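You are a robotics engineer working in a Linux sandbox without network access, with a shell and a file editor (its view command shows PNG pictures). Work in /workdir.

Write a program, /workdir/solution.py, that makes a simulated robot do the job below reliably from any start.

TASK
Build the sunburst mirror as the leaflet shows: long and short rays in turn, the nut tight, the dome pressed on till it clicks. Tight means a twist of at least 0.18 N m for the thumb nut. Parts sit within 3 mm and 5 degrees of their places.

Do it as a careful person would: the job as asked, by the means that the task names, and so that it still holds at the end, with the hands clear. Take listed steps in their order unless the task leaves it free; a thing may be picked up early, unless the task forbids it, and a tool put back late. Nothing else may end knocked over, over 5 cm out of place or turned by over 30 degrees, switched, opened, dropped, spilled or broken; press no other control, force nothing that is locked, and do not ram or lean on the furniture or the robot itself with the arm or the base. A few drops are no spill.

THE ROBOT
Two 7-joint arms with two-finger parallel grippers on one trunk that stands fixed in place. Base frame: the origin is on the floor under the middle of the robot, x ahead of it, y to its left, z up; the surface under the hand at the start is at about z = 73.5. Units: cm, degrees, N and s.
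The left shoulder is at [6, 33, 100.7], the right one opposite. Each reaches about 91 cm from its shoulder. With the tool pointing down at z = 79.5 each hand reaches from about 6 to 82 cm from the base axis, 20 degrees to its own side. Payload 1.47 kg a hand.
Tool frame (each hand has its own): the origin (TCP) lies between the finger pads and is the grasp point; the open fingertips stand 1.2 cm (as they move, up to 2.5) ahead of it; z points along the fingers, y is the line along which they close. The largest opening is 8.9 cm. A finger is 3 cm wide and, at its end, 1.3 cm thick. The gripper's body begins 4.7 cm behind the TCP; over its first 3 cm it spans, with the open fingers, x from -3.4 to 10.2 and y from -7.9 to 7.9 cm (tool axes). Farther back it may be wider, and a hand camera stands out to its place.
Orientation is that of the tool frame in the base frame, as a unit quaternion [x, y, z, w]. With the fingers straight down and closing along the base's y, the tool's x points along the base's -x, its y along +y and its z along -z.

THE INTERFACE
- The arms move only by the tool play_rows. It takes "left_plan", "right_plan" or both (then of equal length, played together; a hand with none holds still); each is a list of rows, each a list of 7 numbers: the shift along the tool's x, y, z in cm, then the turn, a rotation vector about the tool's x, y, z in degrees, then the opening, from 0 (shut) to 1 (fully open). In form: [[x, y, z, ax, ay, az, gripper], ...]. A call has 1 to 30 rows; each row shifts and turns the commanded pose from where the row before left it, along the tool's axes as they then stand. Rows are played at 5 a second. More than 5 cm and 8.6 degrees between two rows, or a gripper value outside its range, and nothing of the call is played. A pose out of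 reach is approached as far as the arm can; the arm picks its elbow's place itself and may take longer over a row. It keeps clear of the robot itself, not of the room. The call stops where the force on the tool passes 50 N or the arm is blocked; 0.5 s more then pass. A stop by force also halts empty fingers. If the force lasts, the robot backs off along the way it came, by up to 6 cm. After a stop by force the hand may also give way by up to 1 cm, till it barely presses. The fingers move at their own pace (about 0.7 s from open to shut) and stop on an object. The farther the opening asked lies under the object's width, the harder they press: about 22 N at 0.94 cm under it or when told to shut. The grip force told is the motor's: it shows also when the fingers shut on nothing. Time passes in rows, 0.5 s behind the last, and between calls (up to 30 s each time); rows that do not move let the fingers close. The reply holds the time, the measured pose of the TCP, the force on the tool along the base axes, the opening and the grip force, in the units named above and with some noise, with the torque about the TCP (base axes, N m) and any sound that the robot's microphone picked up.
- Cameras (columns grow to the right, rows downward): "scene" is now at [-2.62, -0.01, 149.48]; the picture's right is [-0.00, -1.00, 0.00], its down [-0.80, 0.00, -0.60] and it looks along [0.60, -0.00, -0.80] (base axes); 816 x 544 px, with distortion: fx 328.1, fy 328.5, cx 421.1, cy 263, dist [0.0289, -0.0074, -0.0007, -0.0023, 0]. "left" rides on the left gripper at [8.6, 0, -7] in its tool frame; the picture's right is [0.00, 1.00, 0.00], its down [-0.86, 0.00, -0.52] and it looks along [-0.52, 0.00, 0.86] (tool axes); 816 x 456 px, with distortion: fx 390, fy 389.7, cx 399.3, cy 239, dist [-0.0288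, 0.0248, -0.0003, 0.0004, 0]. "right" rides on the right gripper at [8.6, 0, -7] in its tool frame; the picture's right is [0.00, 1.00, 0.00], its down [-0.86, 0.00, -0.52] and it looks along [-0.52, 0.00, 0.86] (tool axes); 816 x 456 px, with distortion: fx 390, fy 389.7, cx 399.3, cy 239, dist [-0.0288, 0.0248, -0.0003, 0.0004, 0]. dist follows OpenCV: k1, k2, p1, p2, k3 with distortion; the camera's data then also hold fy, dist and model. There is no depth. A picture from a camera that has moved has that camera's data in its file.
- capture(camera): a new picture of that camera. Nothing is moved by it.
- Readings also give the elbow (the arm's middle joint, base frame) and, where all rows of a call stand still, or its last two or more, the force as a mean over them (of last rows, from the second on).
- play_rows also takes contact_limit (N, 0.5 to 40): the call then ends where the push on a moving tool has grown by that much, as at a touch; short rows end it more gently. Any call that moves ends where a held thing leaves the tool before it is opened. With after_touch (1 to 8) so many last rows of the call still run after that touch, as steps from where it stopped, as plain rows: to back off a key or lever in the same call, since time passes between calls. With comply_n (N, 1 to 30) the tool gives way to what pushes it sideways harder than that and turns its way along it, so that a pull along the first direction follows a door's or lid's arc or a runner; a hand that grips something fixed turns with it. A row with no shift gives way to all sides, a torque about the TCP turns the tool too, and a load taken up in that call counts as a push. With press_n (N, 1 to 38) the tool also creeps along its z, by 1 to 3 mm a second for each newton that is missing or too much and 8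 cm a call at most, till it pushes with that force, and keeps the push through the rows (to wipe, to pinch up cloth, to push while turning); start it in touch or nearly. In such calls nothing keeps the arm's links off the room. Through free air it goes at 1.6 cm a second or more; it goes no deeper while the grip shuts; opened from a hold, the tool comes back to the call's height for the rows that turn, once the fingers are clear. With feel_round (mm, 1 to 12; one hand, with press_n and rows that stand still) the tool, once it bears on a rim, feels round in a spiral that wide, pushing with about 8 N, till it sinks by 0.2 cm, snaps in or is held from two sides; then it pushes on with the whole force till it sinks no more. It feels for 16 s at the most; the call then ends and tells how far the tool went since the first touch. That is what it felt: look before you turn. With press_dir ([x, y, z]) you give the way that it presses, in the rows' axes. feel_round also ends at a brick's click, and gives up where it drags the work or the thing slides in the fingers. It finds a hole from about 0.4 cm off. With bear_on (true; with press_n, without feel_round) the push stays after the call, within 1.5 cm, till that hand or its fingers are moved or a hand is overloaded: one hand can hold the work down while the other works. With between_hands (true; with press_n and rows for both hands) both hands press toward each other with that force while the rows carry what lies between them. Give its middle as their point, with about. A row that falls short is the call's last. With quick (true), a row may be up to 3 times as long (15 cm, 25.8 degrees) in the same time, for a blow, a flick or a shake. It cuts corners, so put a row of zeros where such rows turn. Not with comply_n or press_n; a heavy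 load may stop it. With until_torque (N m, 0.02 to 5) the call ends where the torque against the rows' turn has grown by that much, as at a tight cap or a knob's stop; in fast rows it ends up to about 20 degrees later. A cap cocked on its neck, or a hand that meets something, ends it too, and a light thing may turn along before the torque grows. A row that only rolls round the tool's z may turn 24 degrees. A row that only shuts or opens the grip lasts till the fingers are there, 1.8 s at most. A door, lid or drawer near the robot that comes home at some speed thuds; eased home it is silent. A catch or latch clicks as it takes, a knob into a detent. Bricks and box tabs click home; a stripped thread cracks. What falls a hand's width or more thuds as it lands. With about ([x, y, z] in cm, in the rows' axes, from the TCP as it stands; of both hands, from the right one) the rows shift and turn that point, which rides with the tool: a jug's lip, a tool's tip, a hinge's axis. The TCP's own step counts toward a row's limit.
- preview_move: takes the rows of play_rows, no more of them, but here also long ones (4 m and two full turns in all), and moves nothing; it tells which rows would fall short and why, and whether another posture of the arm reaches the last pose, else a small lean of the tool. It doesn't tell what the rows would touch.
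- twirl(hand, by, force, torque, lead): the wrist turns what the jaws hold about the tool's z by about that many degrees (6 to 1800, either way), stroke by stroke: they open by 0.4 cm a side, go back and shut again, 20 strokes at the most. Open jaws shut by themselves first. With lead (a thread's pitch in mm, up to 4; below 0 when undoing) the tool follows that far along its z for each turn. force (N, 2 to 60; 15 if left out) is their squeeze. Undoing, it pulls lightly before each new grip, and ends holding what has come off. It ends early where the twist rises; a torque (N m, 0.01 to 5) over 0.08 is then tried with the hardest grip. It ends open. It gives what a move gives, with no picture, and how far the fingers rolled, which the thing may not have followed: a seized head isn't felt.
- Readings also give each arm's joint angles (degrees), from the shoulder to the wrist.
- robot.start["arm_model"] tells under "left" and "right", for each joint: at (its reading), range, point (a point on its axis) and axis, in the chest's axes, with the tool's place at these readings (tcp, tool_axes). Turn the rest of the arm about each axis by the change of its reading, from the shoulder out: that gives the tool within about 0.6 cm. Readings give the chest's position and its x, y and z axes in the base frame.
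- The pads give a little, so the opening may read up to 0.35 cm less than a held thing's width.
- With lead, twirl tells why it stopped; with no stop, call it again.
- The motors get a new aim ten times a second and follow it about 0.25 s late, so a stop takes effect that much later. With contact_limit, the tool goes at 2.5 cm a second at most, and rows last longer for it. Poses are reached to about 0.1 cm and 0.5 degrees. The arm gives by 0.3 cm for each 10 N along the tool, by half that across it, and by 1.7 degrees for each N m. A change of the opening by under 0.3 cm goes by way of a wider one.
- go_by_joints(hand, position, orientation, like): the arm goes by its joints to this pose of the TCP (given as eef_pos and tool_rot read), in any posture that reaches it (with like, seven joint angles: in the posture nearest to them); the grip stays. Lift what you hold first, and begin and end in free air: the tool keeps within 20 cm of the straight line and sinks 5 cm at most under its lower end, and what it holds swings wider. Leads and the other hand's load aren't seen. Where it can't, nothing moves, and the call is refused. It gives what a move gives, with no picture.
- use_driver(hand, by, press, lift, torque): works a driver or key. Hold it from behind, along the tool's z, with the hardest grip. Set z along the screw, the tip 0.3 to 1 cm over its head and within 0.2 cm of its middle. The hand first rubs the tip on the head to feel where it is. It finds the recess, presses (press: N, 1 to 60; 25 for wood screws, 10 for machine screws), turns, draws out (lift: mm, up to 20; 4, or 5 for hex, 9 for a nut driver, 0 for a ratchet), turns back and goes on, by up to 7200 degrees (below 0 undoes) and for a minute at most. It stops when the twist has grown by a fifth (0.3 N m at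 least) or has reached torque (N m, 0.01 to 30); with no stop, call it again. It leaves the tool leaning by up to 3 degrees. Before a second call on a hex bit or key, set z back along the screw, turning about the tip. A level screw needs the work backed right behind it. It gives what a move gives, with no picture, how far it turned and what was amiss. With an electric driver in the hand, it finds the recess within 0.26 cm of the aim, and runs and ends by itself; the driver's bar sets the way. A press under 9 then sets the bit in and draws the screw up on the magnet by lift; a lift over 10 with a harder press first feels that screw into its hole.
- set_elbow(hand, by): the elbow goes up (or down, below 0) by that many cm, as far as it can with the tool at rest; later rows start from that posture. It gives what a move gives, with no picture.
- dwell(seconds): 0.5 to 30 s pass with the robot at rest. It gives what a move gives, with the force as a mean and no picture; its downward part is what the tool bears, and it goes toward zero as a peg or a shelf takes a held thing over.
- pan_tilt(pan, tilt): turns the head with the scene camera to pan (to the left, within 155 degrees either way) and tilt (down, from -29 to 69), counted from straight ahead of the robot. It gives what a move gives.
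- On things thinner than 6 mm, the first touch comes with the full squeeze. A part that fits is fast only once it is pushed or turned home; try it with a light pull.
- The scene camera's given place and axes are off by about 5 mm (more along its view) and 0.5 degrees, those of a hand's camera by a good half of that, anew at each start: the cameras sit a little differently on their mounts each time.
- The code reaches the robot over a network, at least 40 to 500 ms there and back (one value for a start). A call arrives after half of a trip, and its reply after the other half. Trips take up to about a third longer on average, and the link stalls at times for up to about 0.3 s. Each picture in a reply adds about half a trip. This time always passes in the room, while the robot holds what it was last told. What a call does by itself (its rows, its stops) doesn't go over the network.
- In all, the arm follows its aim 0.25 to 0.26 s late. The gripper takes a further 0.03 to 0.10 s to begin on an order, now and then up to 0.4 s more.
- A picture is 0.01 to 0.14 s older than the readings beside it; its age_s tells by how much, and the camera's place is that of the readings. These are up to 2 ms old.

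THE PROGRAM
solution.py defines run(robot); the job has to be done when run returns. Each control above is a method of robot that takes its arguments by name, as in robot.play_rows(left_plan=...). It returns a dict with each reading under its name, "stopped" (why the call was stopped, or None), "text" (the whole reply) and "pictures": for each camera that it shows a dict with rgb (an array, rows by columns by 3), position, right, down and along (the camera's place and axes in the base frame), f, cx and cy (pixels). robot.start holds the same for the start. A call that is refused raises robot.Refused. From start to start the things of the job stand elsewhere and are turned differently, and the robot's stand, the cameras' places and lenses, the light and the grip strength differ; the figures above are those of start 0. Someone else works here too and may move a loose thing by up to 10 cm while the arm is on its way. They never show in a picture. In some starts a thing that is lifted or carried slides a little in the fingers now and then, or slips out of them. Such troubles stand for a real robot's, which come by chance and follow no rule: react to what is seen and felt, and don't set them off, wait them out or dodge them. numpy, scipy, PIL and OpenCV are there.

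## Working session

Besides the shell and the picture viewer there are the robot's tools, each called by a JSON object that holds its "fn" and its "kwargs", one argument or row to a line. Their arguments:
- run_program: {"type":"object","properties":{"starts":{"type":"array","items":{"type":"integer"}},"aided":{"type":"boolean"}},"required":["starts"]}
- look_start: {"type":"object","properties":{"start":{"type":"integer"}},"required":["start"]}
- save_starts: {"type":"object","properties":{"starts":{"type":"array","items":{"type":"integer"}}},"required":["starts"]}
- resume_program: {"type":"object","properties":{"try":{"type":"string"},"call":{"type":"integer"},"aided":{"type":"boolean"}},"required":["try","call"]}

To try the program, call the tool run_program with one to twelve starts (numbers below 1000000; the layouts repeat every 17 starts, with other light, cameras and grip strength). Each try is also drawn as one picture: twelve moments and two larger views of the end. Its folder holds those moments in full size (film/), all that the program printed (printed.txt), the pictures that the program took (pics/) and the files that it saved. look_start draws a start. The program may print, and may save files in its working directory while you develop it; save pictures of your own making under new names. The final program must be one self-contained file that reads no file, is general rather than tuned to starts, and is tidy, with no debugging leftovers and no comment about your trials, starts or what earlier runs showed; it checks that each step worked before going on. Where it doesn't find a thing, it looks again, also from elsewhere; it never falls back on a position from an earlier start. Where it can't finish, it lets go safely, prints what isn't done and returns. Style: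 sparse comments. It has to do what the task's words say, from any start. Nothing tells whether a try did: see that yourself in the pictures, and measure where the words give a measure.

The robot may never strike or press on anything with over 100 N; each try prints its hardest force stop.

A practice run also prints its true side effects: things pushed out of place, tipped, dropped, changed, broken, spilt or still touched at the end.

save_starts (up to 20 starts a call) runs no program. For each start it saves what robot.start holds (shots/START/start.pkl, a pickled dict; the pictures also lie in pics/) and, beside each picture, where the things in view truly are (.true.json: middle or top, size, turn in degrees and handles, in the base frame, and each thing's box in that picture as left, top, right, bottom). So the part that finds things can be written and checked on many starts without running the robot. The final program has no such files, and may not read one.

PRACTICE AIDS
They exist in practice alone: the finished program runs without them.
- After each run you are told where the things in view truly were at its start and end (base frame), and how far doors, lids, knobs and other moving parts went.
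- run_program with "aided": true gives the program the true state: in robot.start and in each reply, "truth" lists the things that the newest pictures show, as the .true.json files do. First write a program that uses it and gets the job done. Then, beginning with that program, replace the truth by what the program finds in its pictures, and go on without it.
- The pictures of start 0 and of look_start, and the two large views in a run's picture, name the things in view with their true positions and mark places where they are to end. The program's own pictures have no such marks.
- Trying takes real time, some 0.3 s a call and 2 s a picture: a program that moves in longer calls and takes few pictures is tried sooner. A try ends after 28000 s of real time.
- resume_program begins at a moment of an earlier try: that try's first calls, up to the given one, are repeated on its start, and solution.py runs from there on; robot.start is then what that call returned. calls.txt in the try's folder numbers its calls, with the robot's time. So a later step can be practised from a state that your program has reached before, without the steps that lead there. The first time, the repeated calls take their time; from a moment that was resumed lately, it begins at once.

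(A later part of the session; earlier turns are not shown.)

```bash
cd /workdir; ls; ls dev runs; cat dev/lib0.py; cat dev/vis0.py; cat dev/e4.py
```

```text
dev
pics
runs
shots
solution.py
start0
tmp
dev:
e1.py
e2.py
e3.py
e4.py
geo.py
lib0.py
t_hub.py
view.py
vis0.py

runs:
002_start0
003_start0
004_start0
005_start0
006_start0
007_start0
import numpy as np, cv2, pickle
from scipy.spatial.transform import Rotation as Rot
np.set_printoptions(suppress=True, linewidth=200)
def rot(axis, deg):
    return Rot.from_rotvec(np.asarray(axis, float)*deg, degrees=True).as_matrix()
def down(yaw, pitch=0.0, roll=0.0):
    return rot([0,0,1], yaw) @ rot([0,1,0], -pitch) @ rot([1,0,0], roll) @ np.diag([-1., 1., -1.])
def yaw_of(R): return np.degrees(np.arctan2(-R[0,1], R[1,1]))
def wrap(a): return (a+180)%360-180

class Bot:
    def __init__(s, robot):
        s.r = robot; s.last = robot.start; s.grip = {h: min(1, robot.start[h+'_opening']/8.9) for h in ('left','right')}
        s.log = []; s.cmd = {h: s.pose(h) for h in ('left','right')}
    def pose(s, h):
        return np.array(s.last[h+'_eef_pos'], float), Rot.from_quat(s.last[h+'_tool_rot']).as_matrix()
    def extra(s):
        skip = ('clock','left_','right_','chest','head')
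        return [l for l in s.last['text'].split('\n') if not l.startswith(skip) and 'joints allow' not in l]
    def show(s, h, tag):
        p1, R1 = s.pose(h); p, R = s.cmd[h]
        print(tag, h[0], np.round(p1,2), 'err', np.round(p1-p,2), np.round(Rot.from_matrix(R1 @ R.T).as_rotvec(degrees=True),1), 'F', s.last[h+'_ft_force'], 'T', s.last[h+'_torque'], 'op', s.last[h+'_opening'], s.last[h+'_finger_force'], 'j', np.round(s.last[h+'_joint angles']).astype(int), 'el', np.round(s.last[h+'_elbow']), 't', s.last['clock'], [e[:170].replace('the force on the tool changed by as much as was asked; the commanded pose now lies on the row\'s line, as far along as the tool got','TOUCH') for e in s.extra()] or '')
    def rows(s, h, p, R, step=4.0, turn=8.0, grip=None, spin=None):
        p0, R0 = s.cmd[h]
        g = s.grip[h] if grip is None else grip
        if spin is None:
            az = lambda q: np.degrees(np.arctan2(q[1]-(33 if h=='left' else -33), q[0]-6))
            j7 = s.last[h+'_joint angles'][6]*(1 if h=='left' else -1)
            r0 = j7+180+wrap(yaw_of(R0)-az(p0)-j7-180)
            r1 = (yaw_of(R)-az(p))%360
            spin = r1-r0+az(p)-az(p0)
            if abs(wrap(spin))<15 and abs(spin)>100 and np.linalg.norm(p-p0)<10: spin=wrap(spin)
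        rv = Rot.from_matrix(R0.T @ rot([0,0,1], -spin) @ R).as_rotvec(degrees=True)
        n = int(max(1, np.ceil(np.linalg.norm(p-p0)/step), np.ceil((np.linalg.norm(rv)+abs(spin))/turn)))
        out = []; Rk = R0
        for k in range(1, n+1):
            Rn = rot([0,0,1], spin*k/n) @ R0 @ rot(rv, k/n)
            out.append([*(Rk.T @ (p-p0)/n), *Rot.from_matrix(Rk.T @ Rn).as_rotvec(degrees=True), g]); Rk = Rn
        return [[float(v) for v in r] for r in out]
    def move(s, h, p=None, R=None, step=4.0, turn=8.0, grip=None, spin=None, still=0, tag='move', **kw):
        p = s.cmd[h][0] if p is None else np.array(p, float)
        if R is None: R = s.cmd[h][1]
        rows = s.rows(h, p, R, step, turn, grip, spin)
        if grip is not None: s.grip[h] = grip
        rows += [[0,0,0,0,0,0,s.grip[h]]]*still
        for i in range(0, len(rows), 30):
            s.last = s.r.play_rows(**{h+'_plan': rows[i:i+30]}, **kw)
            if s.last['stopped'] or 'out of reach' in s.last['text']: break
        s.cmd[h] = (p, R)
        s.show(h, tag)
        if s.last['stopped'] or 'press_n' in kw or 'out of reach' in s.last['text']: s.cmd[h] = s.pose(h)
        return s.last
    def by(s, h, d, **kw):
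        return s.move(h, s.cmd[h][0]+np.array(d, float), **kw)
    def call(s, name, h, **kw):
        s.last = getattr(s.r, name)(hand=h, **kw); s.show(h, name)
        return s.last
    def joints(s, h, p, R, like=None):
        s.cmd[h] = (np.array(p, float), R)
        kw = {} if like is None else dict(like=[float(v) for v in like])
        return s.call('go_by_joints', h, position=[float(v) for v in p], orientation=Rot.from_matrix(R).as_quat().tolist(), **kw)
    def snap(s, cam, tag=''):
        r = s.r.capture(camera=cam); r = {**s.last, **r}
        s.log.append((tag, cam, r))
        return r['pictures'][cam]
    def save(s):
        pickle.dump(s.log, open('log.pkl','wb'))
    def look(s, h, target, yaw, pitch, dist, tag='', side=0, **kw):
        R = down(yaw, pitch)
        along = R @ np.array([-0.517, 0, 0.856])
        up = R @ np.array([0.856, 0, 0.517])
        d = along*np.cos(0.15)+up*np.sin(0.15)
        c = np.array(target) - dist*d + side*R[:,1]
        p = c - R @ np.array([8.6, 0, -7])
        s.move(h, p, R, **kw)
        return s.snap(h, tag)
from scipy.optimize import least_squares
FIX={'left':np.array([0.0,-0.26,-0.06,0.1,-0.1,-0.23]),'right':np.array([-0.065,0.16,-0.68,0.1,0,-0.45])}
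def rz(a): return rot([0,0,1],a)
class View:
    def __init__(s,p,fix=np.zeros(6)):
        s.p=p; s.rgb=p['rgb']; s.set(fix); s.log=np.log(p['rgb'].astype(np.float32)+10)
    def set(s,fix):
        p=s.p; A=np.array([p['right'],p['down'],p['along']],float); u,_,v=np.linalg.svd(A); A=u@v
        s.pos=np.array(p['position'])+fix[:3]@A; s.A=Rot.from_rotvec(fix[3:6],degrees=True).as_matrix()@A
        return s
    def proj(s,P):
        p=s.p; q=(P-s.pos)@s.A.T
        x=q[...,0]/q[...,2]; y=q[...,1]/q[...,2]
        k1,k2,p1,p2,k3=p['dist']; r2=x*x+y*y; d=1+k1*r2+k2*r2*r2
        return np.stack([p['f']*(x*d+2*p1*x*y+p2*(r2+2*x*x))+p['cx'],p['fy']*(y*d+p1*(r2+2*y*y)+2*p2*x*y)+p['cy']],-1)
def hub_edges(w=0.54,ro=5.5,z=1.1):
    P=[];N=[]
    for k in range(12):
        R=rz(30*k)
        for sg in (1,-1):
            for r in np.linspace(3.4,5.1,7):
                P.append(R@[r,sg*w,z]); N.append(R@[0,-sg,0])
        R=rz(30*k+15)
        for t in np.linspace(-.55,.55,5):
            P.append(R@[ro,t,z]); N.append(R@[1,0,0])
    return np.array(P),np.array(N)
def measure(v,P,N,L,signed):
    uv=v.proj(P); T=np.cross(N,[0,0,1]); t=v.proj(P+.01*T)-uv; t/=np.linalg.norm(t,axis=1)[:,None]
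    n=np.stack([t[:,1],-t[:,0]],1); n*=np.sign(((v.proj(P+.01*N)-uv)*n).sum(1))[:,None]
    s=np.arange(-L-1,L+1.01,.25); prof=0
    for o in (-1.5,0,1.5):
        q=(uv[:,None]+s[None,:,None]*n[:,None]+o*t[:,None]).astype(np.float32)
        prof=prof+cv2.remap(v.log,q[...,0],q[...,1],cv2.INTER_CUBIC,borderMode=cv2.BORDER_REPLICATE)/3
    g=prof[:,:-8]-prof[:,8:]; s=s[4:-4]
    g=g[...,0] if signed else np.linalg.norm(g,axis=-1)
    i=np.clip(g.argmax(1),1,len(s)-2); r=np.arange(len(P))
    a,b,c=g[r,i-1],g[r,i],g[r,i+1]
    off=s[i]+.25*np.clip(.5*(a-c)/np.minimum(a-2*b+c,-1e-6),-1,1)
    ok=(uv[:,0]>5)&(uv[:,0]<810)&(uv[:,1]>5)&(uv[:,1]<450)&(b>.15)
    return uv+off[:,None]*n,n,ok
def fit(v,E,x,z,signed=True,Ls=(9,6,4,3)):
    P0,N0=E; x=np.array(x,float)
    W=lambda x:(P0@rz(x[2]).T+[x[0],x[1],z],N0@rz(x[2]).T)
    for L in Ls:
        m=measure(v,*W(x),L,signed)
        res=lambda x:((v.proj(W(x)[0])-m[0])*m[1]).sum(1)[m[2]]
        x=least_squares(res,x,loss='cauchy',f_scale=.7).x
    return x,float((abs(res(x))<1).sum()/len(P0))
def ray_edges(long):
    pts=[(0,0),(0,.49),(2.65,.49),(2.65,.7)]+([(3.4,1.05),(8.9,1.05),(10.85,.08)] if long else [(3.45,.83),(5.8,.83),(7.75,.08)])
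    P=[];N=[]
    for (a,b) in zip(pts,pts[1:]):
        a=np.array(a);b=np.array(b);l=np.linalg.norm(b-a);d=(b-a)/l
        if l<.3: continue
        n=max(3,int(l/.25))
        for t in (np.arange(n)+.5)/n:
            q=a+t*(b-a)*(0.8 if a[1]==0 else 1)
            for sg in (1,-1):
                P.append([q[0],sg*q[1],1.4 if q[0]<2.65 else 1.3]); N.append([-d[1],sg*d[0],0])
    return np.array(P),np.array(N)
def unit(a): return np.array([np.cos(np.radians(a)),np.sin(np.radians(a)),0])
def truth(b,name,near):
    T=[t for t in b.r.capture(camera='scene')['truth'] if name in t['name']]
    t=min(T,key=lambda t:np.hypot(t['centre'][0]-near[0],t['centre'][1]-near[1]))
    return t
def circles(*cs):
    P=[];N=[]
    for r,z,n in cs:
        for a in np.arange(n)*360/n:
            P.append(r*unit(a)+[0,0,z]); N.append(unit(a))
    return np.array(P),np.array(N)
def fitc(v,E,x,z,Ls=(8,5,3)):
    P0,N0=E; x=np.array(x[:2],float)
    for L in Ls:
        m=measure(v,P0+[*x,z],N0,L,False)
        res=lambda x:((v.proj(P0+[*x,z])-m[0])*m[1]).sum(1)[m[2]]
        x=least_squares(res,x,loss='cauchy',f_scale=.7).x
    return x,float((abs(res(x))<1).sum()/len(P0))
BEZ=circles((5.25,1.28,60),(.42,.35,24),(1.6,.35,24))
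NUT=circles((.42,1.2,24),(1.27,1.2,24))
DOME=circles((2.62,1.9,48))
def run(robot):
    b = Bot(robot); L='left'; Rr='right'
    hub=np.array([54.7,2.18,-80.1]); E=hub_edges()
    hub,q=fit(View(b.snap(L,'hub'),FIX[L]),E,hub,73.5); print('hub',hub,q)
    c=np.array([70.4,40.8,0]); yaw=90
    side=unit(yaw+90)
    b.move(L, c+4.9*side+1*unit(yaw)+[0,0,85], down(yaw), grip=.3)
    x,q=fitc(View(b.snap(L,'bez'),FIX[L]),BEZ,c,73.5); print('bez',x,q); c[:2]=x
    b.move(L, c+4.85*side+[0,0,78.5])
    b.move(L, c+4.85*side+[0,0,76.6], step=.5, contact_limit=5)
    b.by(L,[0,0,0],still=4,tag='tare')
    b.move(L, grip=0, still=3, tag='grip'); z0=b.pose(L)[0][2]
    b.snap(L,'gripped')
    b.by(L,[0,0,4],tag='lift'); b.by(L,[0,0,0],still=6,tag='weigh')
    def inhand(E,off):
        v=View(b.snap(L,'lifted'),FIX[L]); p,R=b.pose(L); y=yaw_of(R)
        x,q=fitc(v,E,p+rz(y)@off,73.5+p[2]-z0); d=rz(-y)@[x[0]-p[0],x[1]-p[1],0]; print('inhand',d,q); return d
    d=inhand(BEZ,[0,-4.85,0])
    H=np.array([hub[0],hub[1],0])
    b.move(L,H-rz(yaw)@d+[0,9,z0+4],down(yaw)); 
    hub,q=fit(View(b.snap(L,'hub'),FIX[L]),E,hub,73.5); print('hub',hub,q); H=np.array([hub[0],hub[1],0])
    b.move(L,H-rz(yaw)@d+[0,0,z0+3.1],down(yaw)); d=inhand(BEZ,d)
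    for dx in (.2,.1,0):
        b.move(L,H-rz(yaw)@d+[dx,0,z0+3.1],down(yaw))
        b.by(L,[0,0,-2.1],step=.15,contact_limit=4,tag='down'); h=b.pose(L)[0][2]-z0; print('height',h)
        inhand(BEZ,d)
        if h<1.6: break
        b.by(L,[0,0,.5])
    b.move(L,grip=.25,still=3); b.by(L,[0,0,7]); b.snap(L,'placed')
    n=np.array([49.3,-8.6,0]); yaw=160
    b.move(L,n+unit(yaw)*1.5+[0,0,83],down(yaw),grip=.5)
    x,q=fitc(View(b.snap(L,'nut'),FIX[L]),NUT,n,73.5); print('nut',x,q); n[:2]=x
    b.move(L,n+[0,0,78]); b.move(L,n+[0,0,76.3],step=.5,contact_limit=5)
    b.move(L, grip=0, still=3, tag='grip'); z0=b.pose(L)[0][2]
    b.by(L,[0,0,4],tag='lift'); d=inhand(NUT,[0,0,0])
    b.move(L,H+unit(yaw)*4+[0,0,z0+4],down(yaw))
    x,q=fitc(View(b.snap(L,'bez'),FIX[L]),BEZ,H,74.9); print('bez',x,q)
    H[:2]=x
    b.move(L,H-rz(yaw)@d+[0,0,z0+3.2],down(yaw)); d=inhand(NUT,d)
    b.by(L,[0,0,-1.5],step=.15,contact_limit=4,tag='down'); print('height',b.pose(L)[0][2]-z0)
    inhand(NUT,d)
    b.save()
    for k in range(3):
        r=b.call('twirl',L,by=720,lead=1.25); print({k:v for k,v in r.items() if not k.startswith(('left','right','chest','text','truth'))}); print('height',b.pose(L)[0][2]-z0)
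        b.snap(L,'tw')
```

View /workdir/tmp/a.png

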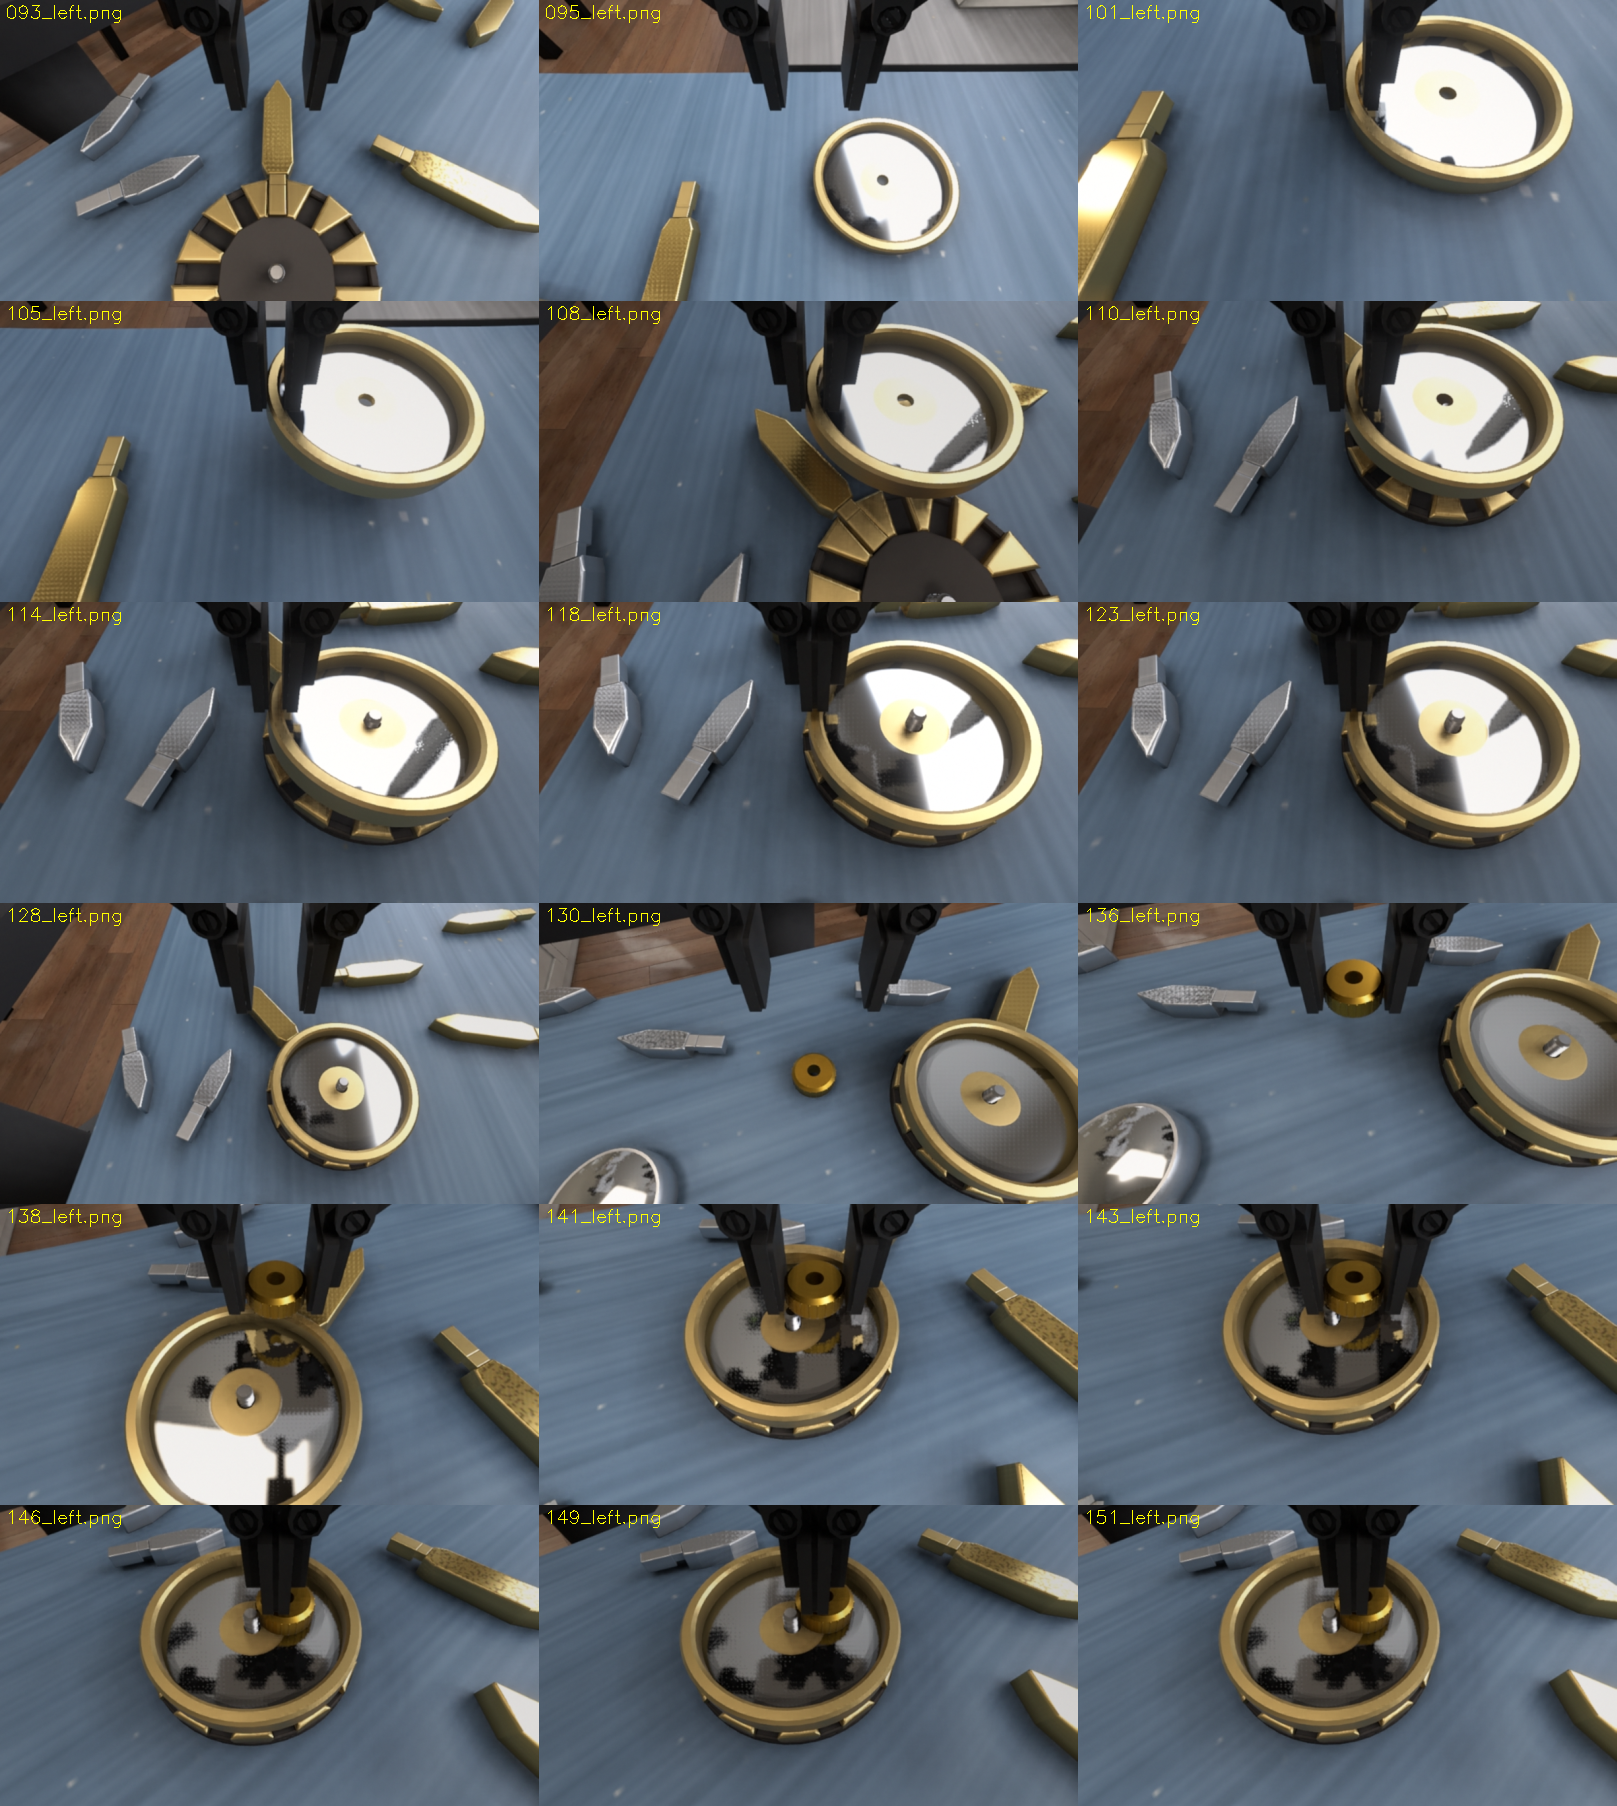

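```bash
cd /workdir; cut -c1-260 runs/007_start0/printed.txt; tail -70 runs/007_start0/calls.txt | cut -c1-150
```

```text
hub [ 54.68619933   2.25964526 -80.21027849] 0.3026315789473684
move l [65.36 41.83 85.19] err [-0.14  0.03  0.19] [ 0.   0.2 -0.2] F [-0.3, -0.6, 0.6] T [0.06, 0.0, -0.01] op 2.71 0.1 j [  -4   32   -6   93    4   56 -101] el [ 26.  35. 123.] t 94.2 
bez [70.45603628 40.7802704 ] 0.5092592592592593
move l [65.58 41.1  78.64] err [-0.03  0.32  0.14] [0.2 0.2 0. ] F [0.0, -0.2, 0.0] T [-0.02, 0.01, 0.02] op 2.71 0.0 j [  -2   38   -7   95    6   48 -101] el [ 28.  34. 121.] t 95.7 
move l [65.5  40.96 76.73] err [-0.11  0.18  0.13] [0.2 0.2 0. ] F [-0.3, 0.0, 0.8] T [0.01, 0.0, -0.01] op 2.71 0.1 j [  -2   40   -7   95    6   46 -101] el [ 29.  34. 120.] t 97.2 
tare l [65.52 40.96 76.76] err [-0.09  0.18  0.16] [0.2 0.2 0. ] F [0.6, 0.5, 0.5] T [0.0, -0.04, -0.02] op 2.71 0.1 j [  -2   40   -7   95    6   46 -101] el [ 29.  34. 120.] t 98.8 
grip l [65.52 40.95 76.77] err [-0.09  0.17  0.17] [0.2 0.2 0. ] F [-0.3, 0.7, 0.8] T [0.05, 0.02, 0.01] op 0.86 22.0 j [  -2   40   -7   95    6   46 -101] el [ 29.  34. 120.] t 100.6 
lift l [65.73 40.88 80.58] err [ 0.12  0.1  -0.02] [0.2 0.2 0. ] F [-0.3, 0.4, -1.1] T [0.01, 0.06, -0.01] op 0.86 21.3 j [  -2   36   -7   94    5   50 -101] el [ 27.  34. 121.] t 102.6 
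weigh l [65.72 40.88 80.68] err [0.11 0.1  0.08] [0.2 0.2 0. ] F [0.0, 0.0, -0.8] T [0.02, 0.02, -0.01] op 0.86 21.7 j [  -2   36   -7   94    5   51 -101] el [ 28.  34. 122.] t 105.5 
inhand [-0.04066747 -4.9384803   0.        ] 0.16666666666666666
move l [49.6  11.37 80.82] err [-0.15  0.07  0.05] [0.2 0.2 0. ] F [-1.1, 0.5, -0.5] T [0.0, 0.08, 0.01] op 0.86 21.3 j [ 24  17   2 124  -1  40 -63] el [ 18.  27. 127.] t 109.1 
hub [ 54.68623239   2.22769477 -80.32138329] 0.2719298245614035
move l [49.71  2.39 79.92] err [-0.04  0.12  0.05] [ 0.2 -0.1 -0.2] F [-0.5, -0.2, -0.5] T [-0.01, 0.04, 0.01] op 0.86 21.9 j [ 34  25   2 113  -2  42 -54] el [ 20.  23. 125.] t 111.0 
inhand [-0.00447957 -4.88284439  0.        ] 0.16666666666666666
move l [49.92  2.36 79.88] err [-0.08  0.13  0.01] [ 0.2 -0.1 -0.2] F [0.4, -0.6, 0.5] T [0.01, -0.04, 0.0] op 0.72 21.9 j [ 34  26   2 113  -2  42 -54] el [ 20.  23. 125.] t 113.0 
down l [49.9   2.31 79.13] err [-0.1   0.08  1.36] [ 0.4 -0.1  0. ] F [0.0, 0.5, -0.2] T [0.06, -0.02, 0.04] op 0.72 21.8 j [ 34  26   2 113  -2  41 -54] el [ 21.  23. 125.] t 115.4 ['stopped in row 8 (left hand): TOUCH']
height 2.3599999999999994
inhand [-0.14476421 -4.9211714   0.        ] 0.09259259259259259
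move l [49.94  2.2  79.57] err [ 0.04 -0.11 -0.06] [-0.2  0.  -0.1] F [0.5, -0.5, -0.1] T [0.0, 0.0, -0.01] op 0.0 17.3 j [ 33  26   2 112  -2  42 -54] el [ 21.  23. 125.] t 117.1 ['stopped in row 1 (left hand): the held thing left the tool; the commanded pose
move l [49.95  2.2  79.89] err [ 0.05 -0.03  0.02] [ 0.2 -0.1 -0.1] F [0.5, -0.2, -0.3] T [0.02, -0.01, -0.02] op 0.0 17.4 j [ 33  26   2 112  -2  42 -54] el [ 21.  23. 125.] t 118.0 
down l [49.85  2.14 78.67] err [-0.05 -0.09  0.9 ] [ 0.2 -0.1 -0.1] F [-0.1, -0.5, 0.9] T [0.0, -0.03, 0.0] op 0.0 17.3 j [ 33  27   2 113  -2  41 -54] el [ 21.  23. 124.] t 120.9 ['stopped in row 11 (left hand): TOUCH']
height 1.9000000000000057
inhand [ 0.21148906 -5.06984968  0.        ] 0.09259259259259259
move l [49.84  2.17 79.16] err [-0.01  0.03 -0.01] [0. 0. 0.] F [0.0, -0.5, 0.5] T [0.0, -0.01, 0.01] op 0.0 17.3 j [ 33  26   2 113  -2  41 -54] el [ 21.  23. 125.] t 122.5 
move l [49.83  2.29 79.94] err [0.03 0.06 0.07] [-0.2 -0.1 -0.2] F [0.4, 0.2, -0.5] T [0.01, -0.04, 0.0] op 0.0 17.4 j [ 33  25   2 113  -1  42 -54] el [ 20.  24. 125.] t 124.2 
down l [49.88  2.25 78.7 ] err [0.08 0.02 0.93] [-0.2 -0.1 -0.2] F [-0.8, -0.4, 1.0] T [-0.02, -0.01, -0.01] op 0.0 17.3 j [ 33  27   2 113  -1  40 -54] el [ 21.  23. 125.] t 127.0 ['stopped in row 10 (left hand): TOUCH']
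height 1.9300000000000068
inhand [ 0.1663194  -5.02259491  0.        ] 0.1388888888888889
move l [49.84  2.33 79.18] err [-0.04  0.08 -0.02] [0. 0. 0.] F [-0.1, -0.6, 0.0] T [0.02, -0.02, 0.01] op 0.0 16.9 j [ 33  26   2 113  -1  41 -54] el [ 21.  23. 124.] t 128.3 
move l [49.93  2.3  79.19] err [ 0.05  0.05 -0.01] [0. 0. 0.] F [-0.2, -0.3, 0.2] T [0.0, 0.02, -0.01] op 2.19 0.0 j [ 33  26   2 113  -1  41 -54] el [ 21.  23. 124.] t 130.0 
move l [49.87  2.45 86.16] err [-0.01  0.2  -0.04] [0. 0. 0.] F [0.1, -0.6, 0.0] T [0.0, -0.03, 0.03] op 2.19 0.0 j [ 32  19   3 111  -1  50 -54] el [ 18.  25. 127.] t 131.1 
move l [48.05 -7.99 83.08] err [0.16 0.1  0.08] [-0.1  0.   0.2] F [-0.7, 0.0, -0.3] T [0.04, 0.01, 0.01] op 4.47 0.0 j [48 31 -5 98  3 51 22] el [ 19.  19. 123.] t 134.0 
nut [49.29890741 -8.56246568] 0.8333333333333334
move l [49.28 -8.51 77.9 ] err [-0.02  0.05 -0.1 ] [-0.1  0.2  0.2] F [0.0, -0.7, -0.3] T [-0.02, 0.02, -0.02] op 4.47 0.0 j [47 38 -4 95  4 47 22] el [ 21.  17. 120.] t 135.6 
move l [49.31 -8.5  76.25] err [ 0.01  0.06 -0.05] [-0.1  0.1  0.3] F [-0.2, 0.1, 0.2] T [-0.01, 0.0, 0.02] op 4.47 0.1 j [47 40 -4 95  4 45 22] el [ 22.  17. 120.] t 137.1 
grip l [49.31 -8.51 76.24] err [ 0.01  0.05 -0.06] [-0.1  0.1  0.3] F [-0.2, -0.1, 0.0] T [-0.03, 0.0, 0.04] op 2.96 21.9 j [47 40 -4 95  4 45 22] el [ 22.  17. 120.] t 139.0 
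lift l [49.35 -8.59 80.13] err [ 0.05 -0.03 -0.17] [-0.1  0.1  0.2] F [0.1, 0.6, -0.5] T [0.01, -0.02, 0.0] op 2.96 22.6 j [47 36 -4 95  4 49 22] el [ 21.  18. 121.] t 140.7 
inhand [-0.05025575 -0.0120949   0.        ] 0.9166666666666666
move l [50.93  3.71 80.13] err [ 0.    0.11 -0.11] [-0.1  0.1  0.2] F [0.0, 0.6, 0.2] T [0.04, -0.02, 0.01] op 2.96 22.3 j [ 40  26  -8 112   5  42  10] el [ 20.  22. 125.] t 143.3 
bez [54.55482744  1.99057972] 0.1388888888888889
move l [54.42  2.2  79.26] err [-0.08  0.2  -0.18] [-0.1  0.1  0.3] F [0.2, 1.0, 0.1] T [-0.01, 0.01, 0.0] op 2.96 21.0 j [ 39  33  -7 102   6  45   9] el [ 22.  21. 122.] t 144.6 
inhand [-0.14962469  0.04443335  0.        ] 0.8541666666666666
down l [54.54  2.07 78.93] err [0.04 0.07 0.99] [-0.1  0.1  0.2] F [0.1, 1.0, -0.3] T [0.04, 0.02, 0.0] op 2.89 22.2 j [ 39  33  -7 102   6  45   9] el [ 23.  21. 122.] t 146.8 ['stopped in row 6 (left hand): TOUCH']
height 2.690000000000012
inhand [ 0.04069576 -0.02292998  0.        ] 0.5416666666666666
twirl l [54.61  2.21 78.93] err [0.07 0.14 0.  ] [  0.4   0.4 -20.3] F [-0.6, 0.0, 0.3] T [0.02, 0.0, 0.05] op 0.04 15.6 j [ 32  33   1 102  -1  46  -7] el [ 23.  22. 122.] t 168.4 ['fingers rolled: 200.0', 'strokes: 2', 'stopped: the grip shut on nothing']
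{'stopped': 'the grip shut on nothing', 'clock': 168.4, 'head pan, tilt': [-0.1, 53.4], 'fingers rolled': 200.0, 'strokes': 2, 'pictures': {}}
height 2.690000000000012
twirl l [54.74  2.14 79.  ] err [0.2  0.07 0.07] [  0.4   0.5 -23.5] F [0.2, 0.3, -0.4] T [0.01, 0.03, 0.0] op 0.04 18.1 j [ 31  33   1 101  -1  46 -10] el [ 23.  22. 122.] t 182.7 ['fingers rolled: 1.0', 'strokes: 1', 'stopped: the grip shut on nothing']
{'stopped': 'the grip shut on nothing', 'clock': 182.7, 'head pan, tilt': [-0.1, 53.4], 'fingers rolled': 1.0, 'strokes': 1, 'pictures': {}}
height 2.760000000000005
twirl l [54.74  2.14 79.  ] err [0.2  0.07 0.07] [  0.4   0.5 -23.5] F [0.7, 0.5, 0.5] T [-0.01, -0.02, -0.02] op 0.04 18.6 j [ 31  34   1 101  -1  46 -10] el [ 23.  22. 122.] t 185.2 ['fingers rolled: 0.0', 'strokes: 0', 'stopped: the jaws are shut, and hold 
{'stopped': 'the jaws are shut, and hold nothing', 'clock': 185.2, 'head pan, tilt': [-0.1, 53.4], 'fingers rolled': 0.0, 'strokes': 0, 'pictures': {}}
height 2.760000000000005
56 67.7 s capture
57 69.2 s play_rows
58 70.1 s play_rows
59 70.3 s capture
60 72.8 s play_rows
61 72.9 s capture
62 74.4 s play_rows
63 75.3 s play_rows
64 75.5 s capture
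65 78.8 s play_rows
66 78.9 s capture
67 80.5 s play_rows
68 81.4 s play_rows
69 81.6 s capture
70 83.3 s play_rows
71 83.5 s capture
72 85.0 s play_rows
73 88.1 s play_rows
74 89.8 s play_rows
75 90.8 s play_rows
76 91.0 s capture
77 91.3 s capture
78 94.2 s play_rows
79 94.4 s capture
80 95.7 s play_rows
81 97.2 s play_rows
82 98.8 s play_rows
83 100.6 s play_rows
84 100.8 s capture
85 102.6 s play_rows
86 105.5 s play_rows
87 105.7 s capture
88 109.1 s play_rows
89 109.3 s capture
90 111.0 s play_rows
91 111.2 s capture
92 113.0 s play_rows
93 115.4 s play_rows
94 115.7 s capture
95 117.1 s play_rows
96 118.0 s play_rows
97 120.9 s play_rows
98 121.3 s capture
99 122.5 s play_rows
100 124.2 s play_rows
101 127.0 s play_rows
102 127.2 s capture
103 128.3 s play_rows
104 130.0 s play_rows
105 131.1 s play_rows
106 131.3 s capture
107 134.0 s play_rows
108 134.2 s capture
109 135.6 s play_rows
110 137.1 s play_rows
111 139.0 s play_rows
112 140.7 s play_rows
113 140.9 s capture
114 143.3 s play_rows
115 143.5 s capture
116 144.6 s play_rows
117 144.8 s capture
118 146.8 s play_rows
119 147.1 s capture
120 168.4 s twirl
121 168.6 s capture
122 182.7 s twirl
123 182.9 s capture
124 185.2 s twirl
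125 185.4 s capture
```

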